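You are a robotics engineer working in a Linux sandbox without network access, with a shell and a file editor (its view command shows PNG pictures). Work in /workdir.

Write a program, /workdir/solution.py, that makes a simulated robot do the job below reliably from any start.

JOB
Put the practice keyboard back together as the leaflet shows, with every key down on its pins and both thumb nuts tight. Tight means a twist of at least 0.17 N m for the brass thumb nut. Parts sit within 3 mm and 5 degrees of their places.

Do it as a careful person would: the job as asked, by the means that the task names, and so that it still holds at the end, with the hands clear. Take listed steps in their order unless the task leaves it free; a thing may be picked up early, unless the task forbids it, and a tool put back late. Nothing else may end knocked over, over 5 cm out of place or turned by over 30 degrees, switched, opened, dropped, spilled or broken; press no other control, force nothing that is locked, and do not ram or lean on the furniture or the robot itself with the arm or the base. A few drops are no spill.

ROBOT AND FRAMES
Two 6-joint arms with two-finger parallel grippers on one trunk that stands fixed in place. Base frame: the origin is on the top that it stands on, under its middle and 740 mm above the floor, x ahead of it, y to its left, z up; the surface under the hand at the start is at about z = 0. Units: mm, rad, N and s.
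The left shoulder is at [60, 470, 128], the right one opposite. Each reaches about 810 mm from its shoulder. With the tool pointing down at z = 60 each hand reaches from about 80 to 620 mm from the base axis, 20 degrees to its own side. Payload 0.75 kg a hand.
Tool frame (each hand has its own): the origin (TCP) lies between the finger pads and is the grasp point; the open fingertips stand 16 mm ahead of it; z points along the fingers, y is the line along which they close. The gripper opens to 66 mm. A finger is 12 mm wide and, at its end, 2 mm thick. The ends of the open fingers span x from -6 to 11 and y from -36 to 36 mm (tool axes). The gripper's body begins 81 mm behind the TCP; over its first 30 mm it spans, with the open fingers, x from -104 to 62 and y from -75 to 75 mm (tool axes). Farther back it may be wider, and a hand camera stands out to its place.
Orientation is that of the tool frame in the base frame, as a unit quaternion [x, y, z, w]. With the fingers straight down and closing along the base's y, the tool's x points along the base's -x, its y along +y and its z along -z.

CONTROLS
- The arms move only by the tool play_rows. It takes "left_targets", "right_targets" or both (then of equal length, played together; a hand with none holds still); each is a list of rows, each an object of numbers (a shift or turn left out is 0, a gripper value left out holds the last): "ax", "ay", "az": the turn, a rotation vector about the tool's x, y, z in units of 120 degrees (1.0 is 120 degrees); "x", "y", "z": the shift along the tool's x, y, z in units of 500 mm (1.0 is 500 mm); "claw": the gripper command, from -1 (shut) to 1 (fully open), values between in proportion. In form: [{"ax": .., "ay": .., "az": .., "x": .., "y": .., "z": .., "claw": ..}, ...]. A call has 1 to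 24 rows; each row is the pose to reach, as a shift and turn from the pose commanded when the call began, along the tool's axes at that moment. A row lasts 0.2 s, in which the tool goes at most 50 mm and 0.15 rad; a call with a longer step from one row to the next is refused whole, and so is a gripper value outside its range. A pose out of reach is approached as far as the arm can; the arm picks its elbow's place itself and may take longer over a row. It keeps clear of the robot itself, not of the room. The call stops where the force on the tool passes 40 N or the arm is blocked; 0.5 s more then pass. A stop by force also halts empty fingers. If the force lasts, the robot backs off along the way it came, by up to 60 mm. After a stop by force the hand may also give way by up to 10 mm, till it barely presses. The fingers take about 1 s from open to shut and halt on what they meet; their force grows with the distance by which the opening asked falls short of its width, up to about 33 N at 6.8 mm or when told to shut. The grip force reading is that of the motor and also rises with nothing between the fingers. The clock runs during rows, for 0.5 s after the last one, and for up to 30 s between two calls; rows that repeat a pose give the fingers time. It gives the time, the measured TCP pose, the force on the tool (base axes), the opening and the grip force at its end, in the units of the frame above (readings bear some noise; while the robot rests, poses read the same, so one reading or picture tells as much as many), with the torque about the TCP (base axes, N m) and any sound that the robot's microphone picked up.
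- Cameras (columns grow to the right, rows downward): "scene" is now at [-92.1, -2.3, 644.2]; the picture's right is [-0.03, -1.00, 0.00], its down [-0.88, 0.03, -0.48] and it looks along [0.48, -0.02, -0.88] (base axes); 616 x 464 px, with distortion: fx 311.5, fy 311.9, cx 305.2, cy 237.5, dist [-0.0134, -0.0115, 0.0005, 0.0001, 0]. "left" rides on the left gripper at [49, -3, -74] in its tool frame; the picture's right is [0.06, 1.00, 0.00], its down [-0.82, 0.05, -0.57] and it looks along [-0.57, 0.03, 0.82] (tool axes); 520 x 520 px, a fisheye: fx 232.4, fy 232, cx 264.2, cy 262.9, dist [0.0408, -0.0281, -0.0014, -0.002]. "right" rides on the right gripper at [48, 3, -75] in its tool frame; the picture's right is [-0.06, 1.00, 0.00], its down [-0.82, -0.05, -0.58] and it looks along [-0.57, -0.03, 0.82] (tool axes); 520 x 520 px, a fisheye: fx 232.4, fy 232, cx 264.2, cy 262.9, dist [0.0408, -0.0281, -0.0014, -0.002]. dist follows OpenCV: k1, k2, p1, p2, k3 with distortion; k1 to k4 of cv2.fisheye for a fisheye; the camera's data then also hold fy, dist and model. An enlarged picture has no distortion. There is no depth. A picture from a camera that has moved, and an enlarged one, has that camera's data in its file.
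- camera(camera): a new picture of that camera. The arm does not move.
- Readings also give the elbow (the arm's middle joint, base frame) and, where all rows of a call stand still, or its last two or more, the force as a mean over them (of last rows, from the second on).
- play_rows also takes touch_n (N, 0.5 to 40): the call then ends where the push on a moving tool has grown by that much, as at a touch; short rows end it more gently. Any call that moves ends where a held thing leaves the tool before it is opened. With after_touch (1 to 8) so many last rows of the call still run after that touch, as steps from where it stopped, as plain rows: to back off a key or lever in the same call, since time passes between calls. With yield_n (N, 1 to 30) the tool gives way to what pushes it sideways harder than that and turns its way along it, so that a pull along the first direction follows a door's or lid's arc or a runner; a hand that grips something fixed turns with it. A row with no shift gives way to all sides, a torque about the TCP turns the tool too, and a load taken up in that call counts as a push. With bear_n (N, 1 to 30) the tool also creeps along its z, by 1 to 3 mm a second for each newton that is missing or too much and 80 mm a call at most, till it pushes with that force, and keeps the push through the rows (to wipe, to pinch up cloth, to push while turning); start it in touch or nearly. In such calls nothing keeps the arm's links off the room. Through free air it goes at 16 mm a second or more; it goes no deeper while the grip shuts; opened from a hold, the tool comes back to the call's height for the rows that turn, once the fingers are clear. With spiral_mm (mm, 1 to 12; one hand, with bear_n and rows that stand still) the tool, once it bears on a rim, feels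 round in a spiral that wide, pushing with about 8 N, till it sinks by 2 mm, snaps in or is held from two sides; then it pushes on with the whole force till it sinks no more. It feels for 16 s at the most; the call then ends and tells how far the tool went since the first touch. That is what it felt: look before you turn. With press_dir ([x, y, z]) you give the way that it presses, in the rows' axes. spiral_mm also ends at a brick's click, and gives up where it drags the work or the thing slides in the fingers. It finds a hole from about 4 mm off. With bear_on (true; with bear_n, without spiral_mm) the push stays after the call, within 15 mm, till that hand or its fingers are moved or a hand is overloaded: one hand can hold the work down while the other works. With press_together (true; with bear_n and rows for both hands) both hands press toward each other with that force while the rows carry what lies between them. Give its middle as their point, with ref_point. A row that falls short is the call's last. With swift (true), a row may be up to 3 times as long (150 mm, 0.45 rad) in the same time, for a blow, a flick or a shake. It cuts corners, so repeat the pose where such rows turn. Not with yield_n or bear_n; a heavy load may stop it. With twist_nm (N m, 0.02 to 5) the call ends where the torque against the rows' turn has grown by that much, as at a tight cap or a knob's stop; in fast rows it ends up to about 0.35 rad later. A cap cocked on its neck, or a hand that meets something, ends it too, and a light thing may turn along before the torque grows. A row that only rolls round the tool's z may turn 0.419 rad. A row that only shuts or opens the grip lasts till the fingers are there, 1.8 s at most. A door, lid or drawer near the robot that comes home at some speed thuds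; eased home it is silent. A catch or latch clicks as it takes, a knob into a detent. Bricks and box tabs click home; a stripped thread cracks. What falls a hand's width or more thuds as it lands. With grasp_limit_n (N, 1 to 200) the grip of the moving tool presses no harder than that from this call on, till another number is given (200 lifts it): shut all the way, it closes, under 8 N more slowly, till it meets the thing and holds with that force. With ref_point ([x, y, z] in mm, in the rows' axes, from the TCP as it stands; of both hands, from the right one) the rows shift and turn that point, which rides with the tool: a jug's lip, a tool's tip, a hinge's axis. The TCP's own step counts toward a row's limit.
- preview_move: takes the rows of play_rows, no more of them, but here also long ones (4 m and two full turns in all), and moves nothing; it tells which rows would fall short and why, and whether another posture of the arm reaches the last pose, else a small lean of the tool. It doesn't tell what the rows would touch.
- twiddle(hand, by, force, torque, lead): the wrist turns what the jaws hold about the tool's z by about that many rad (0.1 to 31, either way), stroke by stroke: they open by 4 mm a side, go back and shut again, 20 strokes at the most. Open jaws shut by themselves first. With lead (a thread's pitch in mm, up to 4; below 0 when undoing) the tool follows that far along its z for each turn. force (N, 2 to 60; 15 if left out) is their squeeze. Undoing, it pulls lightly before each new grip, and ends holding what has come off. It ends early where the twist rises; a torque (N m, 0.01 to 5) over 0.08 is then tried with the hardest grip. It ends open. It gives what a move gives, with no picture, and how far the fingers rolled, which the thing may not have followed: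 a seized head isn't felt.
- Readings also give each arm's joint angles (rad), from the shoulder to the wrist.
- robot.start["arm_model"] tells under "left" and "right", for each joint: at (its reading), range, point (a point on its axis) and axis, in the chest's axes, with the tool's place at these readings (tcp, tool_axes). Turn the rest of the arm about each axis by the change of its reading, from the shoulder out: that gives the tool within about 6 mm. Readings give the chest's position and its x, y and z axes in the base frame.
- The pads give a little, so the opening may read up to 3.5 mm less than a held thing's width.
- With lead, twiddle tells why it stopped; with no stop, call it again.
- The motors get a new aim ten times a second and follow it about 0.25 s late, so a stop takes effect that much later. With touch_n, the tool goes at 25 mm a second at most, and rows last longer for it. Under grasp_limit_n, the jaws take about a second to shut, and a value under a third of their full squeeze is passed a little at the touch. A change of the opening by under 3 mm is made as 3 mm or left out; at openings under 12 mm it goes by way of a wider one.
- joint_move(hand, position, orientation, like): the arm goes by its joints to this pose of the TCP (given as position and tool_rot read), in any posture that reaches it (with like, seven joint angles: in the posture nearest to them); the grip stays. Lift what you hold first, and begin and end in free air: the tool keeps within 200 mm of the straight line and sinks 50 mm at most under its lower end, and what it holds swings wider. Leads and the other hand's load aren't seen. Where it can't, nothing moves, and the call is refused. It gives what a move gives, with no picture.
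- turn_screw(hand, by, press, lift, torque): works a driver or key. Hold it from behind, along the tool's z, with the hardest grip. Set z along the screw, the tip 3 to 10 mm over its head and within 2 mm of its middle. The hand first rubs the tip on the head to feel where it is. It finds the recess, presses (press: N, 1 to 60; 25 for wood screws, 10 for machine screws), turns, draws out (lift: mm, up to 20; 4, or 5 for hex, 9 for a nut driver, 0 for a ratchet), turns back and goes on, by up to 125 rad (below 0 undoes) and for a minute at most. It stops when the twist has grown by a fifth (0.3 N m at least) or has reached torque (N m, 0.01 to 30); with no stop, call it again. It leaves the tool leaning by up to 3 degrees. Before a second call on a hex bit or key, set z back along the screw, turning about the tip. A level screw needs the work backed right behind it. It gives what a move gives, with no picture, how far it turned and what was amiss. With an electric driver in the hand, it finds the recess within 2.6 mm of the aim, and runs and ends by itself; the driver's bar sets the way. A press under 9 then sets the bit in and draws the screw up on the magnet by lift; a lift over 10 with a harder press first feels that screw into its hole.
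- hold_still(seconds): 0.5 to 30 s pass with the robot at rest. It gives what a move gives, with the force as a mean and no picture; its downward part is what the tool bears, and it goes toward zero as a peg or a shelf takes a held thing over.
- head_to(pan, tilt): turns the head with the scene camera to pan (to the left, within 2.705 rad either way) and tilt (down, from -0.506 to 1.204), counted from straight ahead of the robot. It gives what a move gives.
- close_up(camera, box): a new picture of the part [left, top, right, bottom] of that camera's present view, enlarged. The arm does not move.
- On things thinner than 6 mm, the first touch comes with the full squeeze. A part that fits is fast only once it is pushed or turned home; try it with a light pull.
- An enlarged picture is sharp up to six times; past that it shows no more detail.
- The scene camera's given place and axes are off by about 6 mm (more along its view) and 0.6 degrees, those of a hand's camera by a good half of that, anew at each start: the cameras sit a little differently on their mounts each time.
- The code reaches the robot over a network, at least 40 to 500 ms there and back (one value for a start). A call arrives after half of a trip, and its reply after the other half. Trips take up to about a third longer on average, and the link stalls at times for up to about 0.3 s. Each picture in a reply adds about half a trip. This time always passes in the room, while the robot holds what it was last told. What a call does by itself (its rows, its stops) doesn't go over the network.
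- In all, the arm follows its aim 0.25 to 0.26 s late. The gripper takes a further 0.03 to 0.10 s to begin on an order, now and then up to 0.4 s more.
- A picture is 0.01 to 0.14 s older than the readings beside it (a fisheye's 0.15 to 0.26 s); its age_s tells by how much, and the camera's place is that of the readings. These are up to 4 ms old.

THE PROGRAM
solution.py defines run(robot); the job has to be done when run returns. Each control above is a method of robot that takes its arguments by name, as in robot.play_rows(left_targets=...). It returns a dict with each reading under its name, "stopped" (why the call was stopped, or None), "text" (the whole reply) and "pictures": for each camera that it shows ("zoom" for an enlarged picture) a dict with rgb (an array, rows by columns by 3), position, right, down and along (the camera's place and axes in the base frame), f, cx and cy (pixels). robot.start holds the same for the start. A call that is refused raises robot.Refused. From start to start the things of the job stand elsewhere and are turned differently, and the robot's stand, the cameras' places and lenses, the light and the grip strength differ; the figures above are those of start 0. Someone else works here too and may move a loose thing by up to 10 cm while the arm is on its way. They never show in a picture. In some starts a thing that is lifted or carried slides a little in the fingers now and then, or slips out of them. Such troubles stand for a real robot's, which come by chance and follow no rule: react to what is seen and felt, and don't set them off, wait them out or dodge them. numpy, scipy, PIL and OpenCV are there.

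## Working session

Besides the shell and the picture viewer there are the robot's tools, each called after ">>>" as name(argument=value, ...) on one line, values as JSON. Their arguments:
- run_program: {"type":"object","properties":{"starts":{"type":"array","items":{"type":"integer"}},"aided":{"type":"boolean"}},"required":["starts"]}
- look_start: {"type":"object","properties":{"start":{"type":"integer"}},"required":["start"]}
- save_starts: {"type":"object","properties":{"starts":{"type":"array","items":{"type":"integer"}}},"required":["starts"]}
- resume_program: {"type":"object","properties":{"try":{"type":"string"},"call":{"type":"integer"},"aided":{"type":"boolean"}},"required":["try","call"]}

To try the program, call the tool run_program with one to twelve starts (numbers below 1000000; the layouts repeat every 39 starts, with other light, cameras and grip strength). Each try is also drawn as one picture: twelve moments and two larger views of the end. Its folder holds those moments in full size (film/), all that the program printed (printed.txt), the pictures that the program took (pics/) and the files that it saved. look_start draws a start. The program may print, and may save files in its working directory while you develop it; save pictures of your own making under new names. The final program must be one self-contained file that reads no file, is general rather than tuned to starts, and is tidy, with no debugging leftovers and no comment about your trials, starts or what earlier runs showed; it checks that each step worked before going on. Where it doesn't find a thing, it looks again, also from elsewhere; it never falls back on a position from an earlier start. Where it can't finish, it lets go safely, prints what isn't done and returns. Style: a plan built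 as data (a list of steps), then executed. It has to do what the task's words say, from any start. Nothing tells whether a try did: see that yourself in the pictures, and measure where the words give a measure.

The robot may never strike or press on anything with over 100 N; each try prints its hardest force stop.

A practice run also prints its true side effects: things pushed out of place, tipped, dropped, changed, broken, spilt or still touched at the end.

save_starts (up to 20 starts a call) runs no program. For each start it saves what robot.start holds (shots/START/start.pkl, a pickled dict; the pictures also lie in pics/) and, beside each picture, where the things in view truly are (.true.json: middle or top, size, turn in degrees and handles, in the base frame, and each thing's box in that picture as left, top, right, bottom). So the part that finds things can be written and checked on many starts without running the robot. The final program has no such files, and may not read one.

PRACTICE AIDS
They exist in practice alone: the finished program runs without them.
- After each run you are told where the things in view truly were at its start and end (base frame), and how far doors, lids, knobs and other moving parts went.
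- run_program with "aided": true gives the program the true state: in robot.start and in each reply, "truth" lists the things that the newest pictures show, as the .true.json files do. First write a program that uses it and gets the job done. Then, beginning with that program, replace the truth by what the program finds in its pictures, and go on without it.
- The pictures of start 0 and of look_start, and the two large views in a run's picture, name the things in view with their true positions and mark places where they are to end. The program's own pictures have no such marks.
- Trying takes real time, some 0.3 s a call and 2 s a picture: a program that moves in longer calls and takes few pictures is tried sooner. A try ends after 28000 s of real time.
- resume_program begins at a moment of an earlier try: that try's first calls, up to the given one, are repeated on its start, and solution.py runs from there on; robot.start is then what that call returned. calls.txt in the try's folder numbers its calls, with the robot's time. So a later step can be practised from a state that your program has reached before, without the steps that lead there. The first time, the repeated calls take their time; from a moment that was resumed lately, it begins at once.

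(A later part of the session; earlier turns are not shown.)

```bash
cd /workdir && ls -la . src dev && wc -l src/*.py && cat src/a_geom.py src/b_shape.py
```

```text
.:
total 76
drwxr-xr-x  8 agent agent  4096 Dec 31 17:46 .
drwxr-xr-x 22 root  root   4096 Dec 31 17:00 ..
drwxr-xr-x  2 agent agent  4096 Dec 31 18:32 dev
-rw-r--r--  1 agent agent  1023 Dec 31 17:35 listodd.py
-rw-r--r--  1 agent agent   521 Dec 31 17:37 mont.py
drwxr-xr-x  2 agent agent  4096 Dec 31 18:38 pics
drwxr-xr-x 21 agent agent  4096 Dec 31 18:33 runs
drwxr-xr-x 41 agent agent  4096 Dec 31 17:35 shots
-rw-r--r--  1 agent agent 34488 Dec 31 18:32 solution.py
drwxr-xr-x  2 agent agent  4096 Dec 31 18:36 src
drwxr-xr-x  3 agent agent  4096 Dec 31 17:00 start0

dev:
total 100
drwxr-xr-x 2 agent agent 4096 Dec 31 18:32 .
drwxr-xr-x 8 agent agent 4096 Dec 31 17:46 ..
-rw-r--r-- 1 agent agent 3966 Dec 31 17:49 ba.py
-rw-r--r-- 1 agent agent 1530 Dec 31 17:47 ba2.py
-rw-r--r-- 1 agent agent 1637 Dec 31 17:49 ba3.py
-rw-r--r-- 1 agent agent 1165 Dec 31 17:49 ba4.py
-rw-r--r-- 1 agent agent 3348 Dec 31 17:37 base.py
-rw-r--r-- 1 agent agent 1314 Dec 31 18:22 cal1.py
-rw-r--r-- 1 agent agent 1549 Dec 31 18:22 cal2.py
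-rw-r--r-- 1 agent agent  506 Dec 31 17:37 e1.py
-rw-r--r-- 1 agent agent 1265 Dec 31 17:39 e2.py
-rw-r--r-- 1 agent agent 2059 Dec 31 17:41 e3.py
-rw-r--r-- 1 agent agent 1391 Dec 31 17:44 grid.py
-rw-r--r-- 1 agent agent 5316 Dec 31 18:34 lib.py
-rw-r--r-- 1 agent agent 4902 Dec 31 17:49 pm.py
-rw-r--r-- 1 agent agent  431 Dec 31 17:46 t1.py
-rw-r--r-- 1 agent agent  884 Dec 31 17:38 tv.py
-rw-r--r-- 1 agent agent 1589 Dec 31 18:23 x0.py
-rw-r--r-- 1 agent agent  950 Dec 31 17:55 x1.py
-rw-r--r-- 1 agent agent  764 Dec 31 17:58 x2.py
-rw-r--r-- 1 agent agent 1826 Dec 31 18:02 x3.py
-rw-r--r-- 1 agent agent 1721 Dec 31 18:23 x4.py
-rw-r--r-- 1 agent agent  743 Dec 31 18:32 x5.py

src:
total 68
drwxr-xr-x 2 agent agent 4096 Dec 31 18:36 .
drwxr-xr-x 8 agent agent 4096 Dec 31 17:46 ..
-rw-r--r-- 1 agent agent 5298 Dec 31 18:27 a_geom.py
-rw-r--r-- 1 agent agent 9872 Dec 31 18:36 b_shape.py
-rw-r--r-- 1 agent agent 4323 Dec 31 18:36 c_parts.py
-rw-r--r-- 1 agent agent 1475 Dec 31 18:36 cg_grip.py
-rw-r--r-- 1 agent agent 8865 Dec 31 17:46 d_fit.py
-rw-r--r-- 1 agent agent 3822 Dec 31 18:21 e_kin.py
-rw-r--r-- 1 agent agent 8719 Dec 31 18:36 f_find.py
  156 src/a_geom.py
  178 src/b_shape.py
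   77 src/c_parts.py
   33 src/cg_grip.py
  166 src/d_fit.py
   79 src/e_kin.py
  158 src/f_find.py
  847 total
"""Reassembles the practice keyboard in the order of its leaflet.

Every part and the key frame are known as small solid models.  Their poses are
measured by fitting the models' edges to the pictures of the head and hand
cameras; the soft arms are steered by those measurements.
"""
from collections import namedtuple

import cv2
import numpy as np
from scipy.spatial.transform import Rotation

# ---------------------------------------------------------------- geometry

X, Y, Z = np.eye(3)


def turn(axis, degrees=None):
    """Rotation matrix about an axis by degrees, or of a rotation vector in rad."""
    vector = np.asarray(axis, float)
    if degrees is not None:
        vector = unit(vector) * np.radians(degrees)
    return cv2.Rodrigues(vector.reshape(3, 1).copy())[0]


def turn_vector(R):
    return Rotation.from_matrix(R).as_rotvec()


def unit(v):
    v = np.asarray(v, float)
    return v / np.maximum(np.linalg.norm(v, axis=-1, keepdims=True), 1e-12)


def pose(p=(0, 0, 0), R=None):
    T = np.eye(4)
    T[:3, 3] = p
    if R is not None:
        T[:3, :3] = R
    return T


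def inv(T):
    return pose(-T[:3, :3].T @ T[:3, 3], T[:3, :3].T)


def apply(T, points):
    return np.asarray(points, float) @ T[:3, :3].T + T[:3, 3]


def shifted(T, by):
    return pose(T[:3, 3] + by, T[:3, :3])


def nudged(T, step, pivot):
    """T after a shift step[:3] and a turn step[3:] about the pivot."""
    R = turn(step[3:])
    return pose(R @ (T[:3, 3] - pivot) + pivot + step[:3], R @ T[:3, :3])


def step_between(A, B, pivot=None):
    """The step with which nudged() takes A to B."""
    pivot = A[:3, 3] if pivot is None else pivot
    D = B @ inv(A)
    return np.r_[apply(D, pivot) - pivot, turn_vector(D[:3, :3])]


def apart(A, B):
    """Distance in mm and angle in degrees between two poses."""
    step = step_between(A, B)
    return np.linalg.norm(step[:3]), np.degrees(np.linalg.norm(step[3:]))


def blend(A, B, share):
    return nudged(A, step_between(A, B) * share, A[:3, 3])


def heading(v):
    return np.degrees(np.arctan2(v[1], v[0]))


def spread(mm, degrees):
    """Standard deviations of a pose: three shifts and three turns."""
    return np.r_[np.broadcast_to(mm, 3), np.radians(np.broadcast_to(degrees, 3))]


class View:
    """One picture with its lens and the pose of its camera."""

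    def __init__(self, picture):
        axes = np.array([picture['right'], picture['down'], picture['along']], float).T
        u, _, vt = np.linalg.svd(axes)
        self.given = pose(picture['position'], u @ vt)
        self.T = self.given
        self.f = np.array([picture['f'], picture.get('fy', picture['f'])], float)
        self.c = np.array([picture['cx'], picture['cy']], float)
        self.model = picture.get('model')
        self.k = picture.get('dist')
        self.rgb = np.asarray(picture['rgb'])
        self.size = np.array(self.rgb.shape[1::-1])
        self.log = np.log(cv2.GaussianBlur(self.rgb.astype(np.float32), (0, 0), 0.7) + 14)

    def _bend(self, r):
        k, r2 = self.k, r * r
        if self.model == 'fisheye':
            return 1 + r2 * (k[0] + r2 * (k[1] + r2 * (k[2] + r2 * k[3])))
        return 1 + r2 * (k[0] + r2 * k[1])

    def _skew(self, p):
        r2 = np.sum(p * p, -1, keepdims=True)
        t = np.array([self.k[3], self.k[2]])
        return 2 * p * (p @ t)[..., None] + r2 * t

    def project(self, points):
        q = (np.asarray(points, float) - self.T[:3, 3]) @ self.T[:3, :3]
        if self.model == 'fisheye':
            r = np.hypot(q[..., 0], q[..., 1])
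            angle = np.minimum(np.arctan2(r, q[..., 2]), 1.5)
            p = q[..., :2] * (angle * self._bend(angle) / np.maximum(r, 1e-9))[..., None]
        else:
            p = np.clip(q[..., :2] / np.maximum(q[..., 2:], 1e-3), -20, 20)
            if self.model:
                r = np.minimum(np.linalg.norm(p, axis=-1), 1.6)
                p = p * self._bend(r)[..., None] + self._skew(p)
        return p * self.f + self.c

    def rays(self, pixels):
        bent = (np.asarray(pixels, float) - self.c) / self.f
        p = bent
        if self.model:
            for _ in range(6):
                r = np.minimum(np.linalg.norm(p, axis=-1), 1.5)
                p = (bent if self.model == 'fisheye' else bent - self._skew(p)) / self._bend(r)[..., None]
        if self.model == 'fisheye':
            angle = np.linalg.norm(p, axis=-1, keepdims=True)
            d = np.concatenate([unit(p) * np.sin(angle), np.cos(angle)], -1)
        else:
            d = unit(np.concatenate([p, np.ones_like(p[..., :1])], -1))
        return d @ self.T[:3, :3].T

    def on_level(self, pixels, z):
        d = self.rays(pixels)
        return self.T[:3, 3] + d * ((z - self.T[2, 3]) / np.minimum(d[..., 2:], -1e-3))

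    def shows(self, pixels, margin=2):
        inside = np.all((pixels > margin) & (pixels < self.size - 1 - margin), -1)
        if self.model == 'fisheye':
            inside &= np.linalg.norm(pixels - self.c, axis=-1) < self.size[0] / 2 - 6 - margin
        return inside

    def colours(self, pixels):
        """Log colours at pixels of shape (n, m, 2)."""
        grid = np.asarray(pixels, np.float32)
        return cv2.remap(self.log, grid[..., 0], grid[..., 1], cv2.INTER_LINEAR, borderMode=cv2.BORDER_REPLICATE)


# ------------------------------------------------------------ solid models

PAINT = {
    'wood': (201, 180, 137), 'ivory': (232, 229, 219), 'ebony': (49, 48, 49), 'lead': (150, 152, 156),
    'hole': (60, 48, 30), 'pit': (32, 20, 16), 'walnut': (100, 75, 65), 'felt': (135, 56, 58), 'green': (54, 79, 61),
    'brass': (150, 118, 54), 'steel': (130, 92, 78), 'mat': (110, 110, 110), 'table': (182, 156, 116),
    'crimson': (132, 52, 58), 'dowel': (185, 150, 112), 'robot': (44, 44, 45), 'paper': (190, 188, 184),
    'red': (179, 110, 107), 'orange': (219, 156, 126), 'yellow': (227, 204, 125), 'leaf': (116, 152, 118),
    'teal': (110, 160, 158), 'blue': (110, 127, 176), 'purple': (146, 132, 168), 'pink': (221, 158, 177),
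}
SIDE_SHADE = 0.52

Solid = namedtuple('Solid', 'corners round top side sharp')


def box(x, y, z, top, side=None, sharp=1.0, taper=None):
    """A block between the limits x, y and z; taper gives other limits x and y at its upper end.

    sharp weighs its edges in a fit.
    """
    ends = ((x, y), taper or (x, y))
    corners = [[[(sorted(ends[k][0])[i], sorted(ends[k][1])[j], z[k]) for k in (0, 1)] for j in (0, 1)] for i in (0, 1)]
    return Solid(np.array(corners, float), False, top, side or top, sharp)


def rod(x, y, radius, z, top, side=None, sharp=1.0):
    """An upright cylinder."""
    return box((x - radius, x + radius), (y - radius, y + radius), z, top, side, sharp)._replace(round=True)


def within(corners, share):
    """Points at these shares of the way through a block, along each of its axes."""
    weights = np.stack([1 - share, share], -1)
    return np.einsum('ni,nj,nk,ijkc->nc', *weights.transpose(1, 0, 2), corners)


class Shape:
    """Blocks and upright cylinders, with sample points along their edges."""

    def __init__(self, solids):
        self.solids = solids
        corners = np.array([s.corners for s in solids])
        self.round = np.array([s.round for s in solids])
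        self.paint = np.array([[PAINT[s.side], PAINT[s.top]] for s in solids], float)
        self.sharp = np.array([s.sharp for s in solids])
        self.centre = corners.mean((1, 2, 3))
        self.radius = (corners[:, 1, 0, 0, 0] - corners[:, 0, 0, 0, 0]) / 2
        faces = np.stack([corners.take(end, axis).reshape(-1, 4, 3) for axis in (1, 2, 3) for end in (0, 1)], 1)
        normals = unit(np.cross(faces[:, :, 3] - faces[:, :, 0], faces[:, :, 2] - faces[:, :, 1]))
        self.normals = normals * np.sign(np.sum(normals * (faces.mean(2) - self.centre[:, None]), 2))[..., None]
        self.levels = np.sum(self.normals * faces.mean(2), 2)
        self.bounds = np.array([corners.min((0, 1, 2, 3)), corners.max((0, 1, 2, 3))])
        self.corners = np.array([[self.bounds[i, 0], self.bounds[j, 1], self.bounds[k, 2]]
                                 for i in (0, 1) for j in (0, 1) for k in (0, 1)])
        self.middle = self.bounds.mean(0)
        rows = [row for i in range(len(solids)) if solids[i].sharp for row in self._edge_samples(i)]
        self.owner, self.edge, self.points, self.along, self.face_a, self.face_b = (
            map(np.array, zip(*rows)) if rows else [None] * 6)

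    def _edge_samples(self, i):
        corners = self.solids[i].corners
        size = np.ptp(corners.reshape(8, 3), axis=0)
        ends = (1,) if size[2] < 0.3 else (0, 1)
        if self.round[i]:
            count = int(max(10, size[0] * 2))
            for a in np.arange(count) * 2 * np.pi / count:
                out = np.array([np.cos(a), np.sin(a), 0])
                for e in ends:
                    point = self.centre[i] + self.radius[i] * out + (e - 0.5) * size[2] * Z
                    yield i, 12 + e, point, np.cross(Z, out), out, (2 * e - 1) * Z
            for height in np.arange(0.75, size[2], 1.5):
                yield from ((i, 14 + e, self.centre[i] + (height - size[2] / 2) * Z, Z, 0 * Z, 0 * Z) for e in (0, 1))
            return
        for axis in np.flatnonzero(size >= 1):
            b, c = (axis + 1) % 3, (axis + 2) % 3
            count = int(np.clip(size[axis] / 1.2, 3, 12 + size[axis] / 3))
            for e, (sb, sc) in enumerate(((0, 0), (0, 1), (1, 0), (1, 1))):
                share = np.zeros((count, 3))
                share[:, axis], share[:, b], share[:, c] = (np.arange(count) + 0.8) / (count + 0.6), sb, sc
                if axis == 2 or share[0, 2] in ends:
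                    points = within(corners, share)
                    along, one, two = unit(points[1] - points[0]), self.normals[i, 2 * b + sb], self.normals[i, 2 * c + sc]
                    yield from ((i, 4 * axis + e, point, along, one, two) for point in points)

    def edge_points(self, eye):
        """Edge samples as seen from eye, and which of them face it."""
        points = self.points.copy()
        sight = eye - points
        facing = (np.sum(sight * self.face_a, 1) > 0) | (np.sum(sight * self.face_b, 1) > 0)
        rim = np.flatnonzero(self.edge >= 14)
        radius = self.radius[self.owner[rim]]
        flat = sight[rim] * [1, 1, 0]
        cos = np.minimum(radius / np.maximum(np.linalg.norm(flat, axis=1), 1e-6), 1)
        sin = np.sqrt(1 - cos ** 2) * (2 * self.edge[rim] - 29)
        points[rim] += radius[:, None] * (cos[:, None] * unit(flat) + sin[:, None] * np.cross(Z, unit(flat)))
        facing[rim] = cos < 0.5
        return points, facing

    def skin(self, spacing):
        """Points all over the surface."""
        found = []
        for solid in self.solids:
            size = np.ptp(solid.corners.reshape(8, 3), axis=0)
            if size[2] > 0.3:
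                share = np.stack(np.meshgrid(*(np.linspace(0, 1, int(s / spacing) + 2) for s in size)), -1).reshape(-1, 3)
                share = share[(np.abs(share - 0.5) == 0.5).any(1)]
                if solid.round:
                    share[:, :2] = 0.5 + (share[:, :2] - 0.5) / np.maximum(1, 2 * np.hypot(*(share[:, :2] - 0.5).T))[:, None]
                found.append(within(solid.corners, share))
        return np.vstack(found)

    def patches(self, spacing):
        """Points on the outside of the shape, with their normals and the names of their paints."""
        found = []
        for axis in range(3):
            lines = [np.linspace(lo, hi, 2 * int((hi - lo) / spacing + 1) + 1)[1::2] for lo, hi in self.bounds.T]
            lines[axis] = self.middle[axis]
            grid = np.stack(np.meshgrid(*lines), -1).reshape(-1, 3)
            for eye in self.middle + 1e4 * np.outer((1, -1), np.eye(3)[axis]):
                rays = unit(grid - eye)
                depth, solid, normal = self.hit(eye, rays)
                found += [(eye + d * ray, n, self.solids[i].top if n[2] > 0.9 else self.solids[i].side)
                          for d, ray, i, n in zip(depth, rays, solid, normal) if d < np.inf]
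        return [np.array(column) for column in zip(*found)]

    def distance(self, points, far=25.0):
        """How far each point lies outside the shape, negative inside; exact before a face, and at most far."""
        result = np.full(len(points), far)
        near = np.flatnonzero(np.all((points > self.bounds[0] - far) & (points < self.bounds[1] + far), 1))
        if len(near):
            over = np.einsum('nc,sfc->nsf', points[near], self.normals) - self.levels
            radial = np.linalg.norm(points[near, None, :2] - self.centre[self.round, :2], axis=2) - self.radius[self.round]
            over[:, self.round, :4] = radial[..., None]
            result[near] = np.minimum(over.max(2).min(1), far)
        return result

    def hit(self, eye, rays):
        """Distance, solid and face normal where each ray first meets the shape."""
        depth, solid, normal = np.full(len(rays), np.inf), np.zeros(len(rays), int), np.zeros((len(rays), 3))
        slope = 1 / np.where(np.abs(rays) < 1e-9, 1e-9, rays)
        a, b = (self.bounds[0] - eye) * slope, (self.bounds[1] - eye) * slope
        near = np.flatnonzero(np.maximum(np.minimum(a, b).max(1), 0) < np.maximum(a, b).min(1))
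        if not len(near):
            return depth, solid, normal
        d = rays[near]
        pace = self.normals.transpose(1, 0, 2) @ d.T
        pace[np.abs(pace) < 1e-9] = 1e-9
        t = (self.levels - self.normals @ eye).T[..., None] / pace
        enter, leave = np.where(pace < 0, t, -np.inf), np.where(pace > 0, t, np.inf)
        if self.round.any():
            centre = self.centre[self.round, :2] - eye[:2]
            flat = np.maximum(np.sum(d[:, :2] ** 2, 1), 1e-12)
            closest = centre @ d[:, :2].T / flat
            room = closest ** 2 - (np.sum(centre ** 2, 1) - self.radius[self.round] ** 2)[:, None] / flat
            half = np.where(room > 0, np.sqrt(np.abs(room)), -1)
            enter[:4, self.round], leave[:4, self.round] = closest - half, closest + half
        t = enter.max(0)
        t[(t >= leave.min(0)) | (t <= 0)] = np.inf
        first, rows = t.argmin(0), np.arange(len(near))
        depth[near], solid[near] = t[first, rows], first
        normal[near] = self.normals[first, enter[:, first, rows].argmax(0)]
        return depth, solid, normal


def trace(world, eye, rays):
    """Distance, body, solid and log colour of what each ray meets in a list of (shape, pose)."""
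    depth = np.full(len(rays), np.inf)
    body, solid = np.full(len(rays), -1), np.zeros(len(rays), int)
    colour = np.tile(np.array(PAINT['table'], float), (len(rays), 1))
    for index, (shape, T) in enumerate(world):
        t, which, normal = shape.hit(apply(inv(T), eye), rays @ T[:3, :3])
        won = np.flatnonzero(t < depth)
        depth[won], body[won], solid[won] = t[won], index, which[won]
        light = SIDE_SHADE + (1 - SIDE_SHADE) * np.clip(normal[won] @ T[2, :3], 0, 1)
        colour[won] = shape.paint[which[won], (normal[won, 2] > 0.9).astype(int)] * light[:, None]
    return depth, body, solid, np.log(colour + 14)
```

```bash
cd /workdir && cat src/c_parts.py src/cg_grip.py src/d_fit.py
```

```text
# --------------------------------------------------------------- the parts
# The frame's origin lies on the table under the middle of the balance pin row; its x runs from the
# key fronts to the key tails and its y toward the low notes.  A key's origin is the lower end of its
# balance hole, any other part's the middle of its underside; x runs along each part.

PITCH = 23.5
TAILS = ([PITCH + PITCH * 3 / 5 * (4.5 - i) for i in range(5)]
         + [PITCH - PITCH * 4 / 7 * (i + 0.5) for i in range(7)] + [-3.5 * PITCH])
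WHITE_NOTES, BLACK_NOTES = (0, 2, 4, 5, 7, 9, 11, 12), (1, 3, 6, 8, 10)
DOTS = ('red', 'orange', 'yellow', 'leaf', 'teal', 'blue', 'purple', 'pink')
MAT_TOP, BASE_TOP, KEY_SEAT, KEY_HEIGHT, PIN_TOP = 8.0, 28.0, 39.8, 20.0, 77.5
SIDE_Y, CHEEK_X, DOWEL_TOP, SLAT_X, SLOT_TOP = 107.0, -67.0, 56.0, -135.9, 43.7
STUD_X, POST_TOP, STUD_TOP, RAIL_HEIGHT, NUT_HEIGHT = 29.9, 64.5, 88.9, 8.0, 12.5


def frame_shape():
    solids = [box((-145.7, 96.3), (-121.1, 121.1), (16, BASE_TOP), 'walnut', sharp=0.4),
              box((-124, -53.5), (-94.1, 94.1), (BASE_TOP, 31), 'felt'),
              box((-3.9, 6.1), (-94, 94), (BASE_TOP, KEY_SEAT), 'wood'),
              box((70.1, 90.1), (-94, 94), (BASE_TOP, 39.6), 'green')]
    solids += [rod(0, y, 1.6, (KEY_SEAT, PIN_TOP - 1.5), 'steel', sharp=0.4) for y in TAILS]
    solids += [rod(-104, (3.5 - i) * PITCH, 1.6, (31, 45), 'steel', sharp=0.2) for i in range(8)]
    solids += [rod(-66, TAILS[note], 1.6, (31, 45), 'steel', sharp=0.2) for note in BLACK_NOTES]
    for s in (1, -1):
        wall, end = sorted((97.4 * s, 111.5 * s)), sorted((106 * s, 111.5 * s))
        solids += [rod(STUD_X, s * SIDE_Y, 5.65, (BASE_TOP, POST_TOP), 'brass'),
                   rod(STUD_X, s * SIDE_Y, 2.35, (POST_TOP, STUD_TOP), 'brass'),
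                   rod(CHEEK_X - 36, s * SIDE_Y, 3, (BASE_TOP, DOWEL_TOP - 2), 'dowel'),
                   rod(CHEEK_X + 36, s * SIDE_Y, 3, (BASE_TOP, DOWEL_TOP - 2), 'dowel'),
                   box((SLAT_X - 7.4, SLAT_X - 4.5), wall, (BASE_TOP, SLOT_TOP), 'brass', sharp=0.6),
                   box((SLAT_X + 4.5, SLAT_X + 7.4), wall, (BASE_TOP, SLOT_TOP), 'brass', sharp=0.6),
                   box((SLAT_X - 4.5, SLAT_X + 4.5), end, (BASE_TOP, SLOT_TOP), 'brass', sharp=0.6)]
    return Shape(solids)


def key_tail(half, start):
    return [box((start, 92), (-half, half), (0, KEY_HEIGHT), 'wood'),
            box((-3.05, 3.05), (-2.22, 2.22), (KEY_HEIGHT, KEY_HEIGHT + 0.02), 'hole', sharp=2),
            box((-3.05, 3.05), (-2.22, 2.22), (-0.02, 0), 'hole', sharp=2),
            box((62.3, 89.7), (-4.85, 4.85), (KEY_HEIGHT, 26.6), 'lead', sharp=0.25)]


def white_key_shape(index):
    note = WHITE_NOTES[index]
    head = (3.5 - index) * PITCH - TAILS[note]
    half = ((PITCH if note == 12 else PITCH * 3 / 5 if note < 5 else PITCH * 4 / 7) - 1) / 2
    return Shape(key_tail(half, -10.1) + [
        box((-80, -10.1), (-half, half), (0, KEY_HEIGHT), 'ivory', 'wood'),
        box((-128, -80), (head - 11.25, head + 11.25), (0, KEY_HEIGHT), 'ivory', 'wood'),
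        rod(-110.1, head, 8.35, (KEY_HEIGHT, KEY_HEIGHT + 0.05), DOTS[index], sharp=2)])


def black_key_shape():
    return Shape(key_tail(6.2, -12) + [
        box((-78, -12), (-6.2, 6.2), (0, 10.8), 'wood'),
        box((-78, -12), (-6.2, 6.2), (10.8, 21.5), 'ebony'),
        box((-76, -13), (-5, 5), (21.5, 31), 'ebony', sharp=0.6)])


def bored(solid, holes, radius):
    """A solid with dark through holes at these x."""
    top = solid.corners[..., 2].max()
    return Shape([solid] + [rod(x, 0, radius, z, 'pit', sharp=2) for x in holes for z in ((top, top + 0.02), (-0.02, 0))])


FRAME = frame_shape()
WHITE_KEYS = [white_key_shape(i) for i in range(8)]
BLACK_KEY = black_key_shape()
CHEEK = bored(box((-59, 59), (-11, 11), (0, 34), 'walnut'), (-36, 36), 3.45)
SLAT = Shape([box((-105, 105), (-4, 4), (0, 26), 'walnut')])
RAIL = bored(box((-116, 116), (-9, 9), (0, RAIL_HEIGHT), 'crimson'), (-SIDE_Y, SIDE_Y), 3.5)
MAT = Shape([box((-172, 172), (-432, 432), (0, MAT_TOP), 'mat', 'wood'),
             box((-161.5, -146), (-111, 111), (MAT_TOP, 13), 'wood', sharp=0)])
LEAFLET = Shape([box((0, 170), (-211, 211), (0, 268), 'paper', sharp=0, taper=((149, 160), (-211, 211)))])
NUT = bored(rod(0, 0, 11.6, (0, NUT_HEIGHT), 'brass'), (0,), 3.05)


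# -------------------------------------------------------------- the gripper
# In the tool frame.  A finger's origin lies on the tool's axis when the fingers are shut.

TIP = np.array([2.5, 0.0, 16.0])
OPEN = 66.0


def finger_shape(s):
    tip, mid, root = (((x0, x1), (s * y0, s * y1)) for x0, x1, y0, y1 in
                      ((-3, 8, 0.5, 2.6), (-22, 17.7, 5, 24), (-31, 28, 6, 31)))
    return Shape([box(*mid, (-34, 16), 'robot', taper=tip),
                  box(*root, (-52, -34), 'robot', sharp=0, taper=mid),
                  box(*root, (-84, -52), 'robot', sharp=0)])


FINGERS = {s: finger_shape(s) for s in (1, -1)}
PALM = Shape([box((-32, 32), (-76, 76), (-112, -81), 'robot', sharp=0),
              box((-106, -30), (-26, 26), (-142, -88), 'robot', sharp=0),
              box((-32, 32), (-32, 32), (-215, -112), 'robot', sharp=0)])
LENS = Shape([box((30, 64), (-13, 13), (-102, -74), 'robot', sharp=0)])


STAND = Shape([rod(0, 0, 53, (0, 30), 'robot', sharp=0),
               box((-36, 36), (-36, 36), (30, 400), 'robot', sharp=0, taper=((-110, -40), (-30, 30))),
               rod(60, 470, 108, (0, 25), 'robot', sharp=0), rod(60, -470, 108, (0, 25), 'robot', sharp=0),
               rod(60, 470, 72, (25, 170), 'robot', sharp=0), rod(60, -470, 72, (25, 170), 'robot', sharp=0)])


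def gripper(T, gap):
    """The bodies of a gripper at the pose T."""
    return [(FINGERS[s], T @ pose(s * gap / 2 * Y)) for s in (1, -1)] + [(PALM, T), (LENS, T)]


# ------------------------------------------------------------ edge fitting

RANDOM = np.random.default_rng(0)


class Edges:
    """The edge samples of some bodies that one view should show, with the contrast expected across each."""

    def __init__(self, view, world, bodies, pitch=5.0, limit=900, mask=None):
        self.view = view
        eye = view.T[:3, 3]
        found = []
        for index in bodies:
            shape, T = world[index]
            points, facing = shape.edge_points(apply(inv(T), eye))
            pixels = view.project(apply(T, points))
            keep = np.flatnonzero(facing & view.shows(pixels, 4))
            cell = (pixels[keep] // pitch).astype(np.int64)
            tag = ((shape.owner[keep] * 16 + shape.edge[keep]) * 512 + cell[:, 0]) * 512 + cell[:, 1]
            keep = keep[np.unique(tag, return_index=True)[1]]
            found.append((np.full(len(keep), index), keep, shape.owner[keep], apply(T, points[keep]),
                          shape.along[keep] @ T[:3, :3].T, shape.sharp[shape.owner[keep]]))
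        body, sample, owner, points, along, sharp = (np.concatenate(column) for column in zip(*found))
        keep = np.sort(RANDOM.permutation(len(body))[:3 * limit])
        body, sample, owner, points, along, sharp = (c[keep] for c in (body, sample, owner, points, along, sharp))
        pixels = view.project(points)
        tangent = unit(view.project(points + 0.2 * along) - pixels)
        normal = tangent[:, ::-1] * [-1, 1]
        sides = view.rays(np.concatenate([pixels - 1.2 * normal, pixels + 1.2 * normal]))
        depth, met, solid, colour = (a.reshape(2, len(body), *a.shape[1:]) for a in trace(world, eye, sides))
        distance = np.linalg.norm(points - eye, axis=1)
        slack = 1.0 + 5 * distance / view.f[0]
        own = (met == body) & (solid == owner)
        contrast = colour[1] - colour[0]
        strength = np.linalg.norm(contrast, axis=1)
        good = own.any(0) & (own | (depth > distance - slack)).all(0) & (depth > distance - 3 * slack).all(0) & (strength > 0.2)
        if mask is not None and len(body):
            good &= ~mask[pixels[:, 1].astype(int), pixels[:, 0].astype(int)]
        keep = np.flatnonzero(good)
        keep = np.sort(keep[RANDOM.permutation(len(keep))[:limit]])
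        self.body, self.sample, self.points, self.pixels = body[keep], sample[keep], points[keep], pixels[keep]
        self.tangent, self.normal, self.sharp = tangent[keep], normal[keep], sharp[keep]
        self.contrast, self.strength = unit(contrast[keep]), strength[keep]
        self.scale = distance[keep] / view.f[0]
        self.slope = np.stack([np.sum((view.project(self.points + 0.1 * axis) - self.pixels) * self.normal, 1) * 10
                               for axis in np.eye(3)], 1)

    def __len__(self):
        return len(self.body)

    def jacobian(self, pivot):
        """Pixels that each sample moves across its edge for a step of its body."""
        return np.hstack([self.slope, np.cross(self.points - pivot, self.slope)])

    def profiles(self, reach):
        """Contrast of the expected kind at each whole pixel across each edge, out to reach."""
        if not len(self):
            return np.zeros((0, 2 * reach + 1))
        offsets = np.arange(-reach - 1, reach + 2)
        line = self.pixels[:, None] + offsets[None, :, None] * self.normal[:, None]
        colours = sum(self.view.colours(line + t * self.tangent[:, None]) for t in (-1.3, 0, 1.3)) / 3
        change = colours[:, 2:] - colours[:, :-2]
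        along = np.maximum(np.einsum('nsc,nc->ns', change, self.contrast), 0)
        likeness = along / (np.linalg.norm(change, axis=2) + 1e-3)
        return along * likeness ** 2 * self.view.shows(line[:, 1:-1], 1)

    def support(self, profiles):
        """Profiles as a share, from 0 to 1, of a convincing edge."""
        return 1 - np.exp(-(profiles / (0.05 + 0.1 * self.strength[:, None])) ** 1.5)

    def match(self, reach):
        """Offset in pixels to the picture's edge at each sample, and how convincing it is."""
        profiles = self.profiles(reach + 1)
        left, mid, right = profiles[:, :-2], profiles[:, 1:-1], profiles[:, 2:]
        offsets = np.arange(-reach, reach + 1)
        merit = np.sqrt(mid) * ((mid >= left) & (mid > right)) / (1 + (offsets / (0.6 * reach)) ** 2)
        rows, best = np.arange(len(self)), merit.argmax(1)
        a, b, c = left[rows, best], mid[rows, best], right[rows, best]
        fine = np.clip(0.5 * (c - a) / np.maximum(2 * b - a - c, 1e-6), -0.5, 0.5)
        return offsets[best] + fine, self.support(b[:, None])[:, 0] * (merit[rows, best] > 0)


def search_step(edge_sets, pivot, sigma, rounds=6, count=500):
    """The step within the spread sigma that lays most samples on edges, by a shrinking random search."""
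    J = np.vstack([e.jacobian(pivot) for e in edge_sets]) * sigma
    reach = int(np.clip(2.5 * np.percentile(np.linalg.norm(J, axis=1), 80), 4, 70))
    support = np.vstack([e.support(e.profiles(reach)) * e.sharp[:, None] for e in edge_sets]).astype(np.float32)
    support[:, [0, -1]] = 0
    base = np.arange(len(J))[:, None] * support.shape[1]
    steps, width = np.zeros((1, 6)), 1.0
    for _ in range(rounds):
        blur = max(0.7, 0.1 * reach * width)
        soft = cv2.GaussianBlur(cv2.dilate(support, np.ones((1, 2 * int(blur / 2) + 1))), (2 * int(2.5 * blur) + 1, 1), blur)
        parents = steps[RANDOM.integers(len(steps), size=count)]
        steps = np.vstack([steps, parents + width * RANDOM.normal(size=(count, 6))])
        at = np.clip(np.rint(J @ steps.T) + reach, 0, 2 * reach).astype(int)
        merit = soft.ravel()[base + at].mean(0)
        merit *= 1 - 0.006 * np.sum(steps ** 2, 1)
        steps = steps[np.argsort(-merit)[:12]]
        width *= 0.52
    return steps[0] * sigma


class Fit:
    """Result of a fit: the pose, the share of edges found, their number and the pose's covariance."""

    def __init__(self, T, score, count, covariance):
        self.T, self.score, self.count, self.covariance = T, score, count, covariance


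def fit(views, world, bodies, sigma, pivot, cameras=False, searches=1, masks=None, limit=700, reaches=(5, 3, 2, 2)):
    """Moves some bodies of the world as one, or else the cameras, till their edges lie on those of the pictures.

    sigma is the spread of the guess about the pivot.  Moved cameras stay where the fit put them; the
    world is left as it was, and the result's T is the motion that was found for the bodies.
    """
    masks = masks or [None] * len(views)
    homes = [view.T for view in views]
    total = np.zeros(6)

    def edges_now(most):
        motion = nudged(np.eye(4), total, pivot)
        placed = world
        if cameras:
            for view, home in zip(views, homes):
                view.T = inv(motion) @ home
        else:
            placed = [(shape, motion @ T if i in bodies else T) for i, (shape, T) in enumerate(world)]
        sets = [Edges(view, placed, bodies, limit=most, mask=mask) for view, mask in zip(views, masks)]
        centre = pivot if cameras else pivot + total[:3]
        return [e for e in sets if len(e)], centre

    def advance(step, centre):
        old, new = nudged(np.eye(4), total, pivot), nudged(np.eye(4), step, centre)
        return step_between(np.eye(4), old @ new if cameras else new @ old, pivot)

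    score, count, covariance = 0.0, 0, np.diag(sigma ** 2)
    for attempt in range(searches):
        sets, centre = edges_now(min(limit, 400 // len(views)))
        if sets:
            total = advance(search_step(sets, centre, sigma * 0.4 ** attempt), centre)
    for reach in reaches:
        sets, centre = edges_now(limit)
        if not sets:
            break
        J = np.vstack([e.jacobian(centre) for e in sets])
        offset, belief = (np.concatenate(c) for c in zip(*(e.match(reach) for e in sets)))
        sharp = np.concatenate([e.sharp for e in sets])
        noise = np.concatenate([np.hypot(0.45, 0.12 / e.scale) for e in sets])
        step = np.zeros(6)
        for tolerance in (0.7 * reach, 0.4 * reach, 0.25 * reach, 0.25 * reach):
            miss = offset - J @ step
            weight = sharp * belief / (1 + (miss / np.maximum(tolerance, noise)) ** 2) ** 2 / noise ** 2 / 6
            information = J.T @ (J * weight[:, None]) + np.diag(sigma ** -2.0)
            step = np.linalg.solve(information, J.T @ (weight * offset) - total / sigma ** 2)
        total = advance(step, centre)
        miss = offset - J @ step
        score = np.sum(sharp * belief * np.exp(-0.5 * (miss / (2 * noise)) ** 2)) / np.sum(sharp)
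        count, covariance = len(J), np.linalg.inv(information)
    motion = nudged(np.eye(4), total, pivot)
    if cameras:
        for view, home in zip(views, homes):
            view.T = inv(motion) @ home
    return Fit(motion, score, count, covariance)
```

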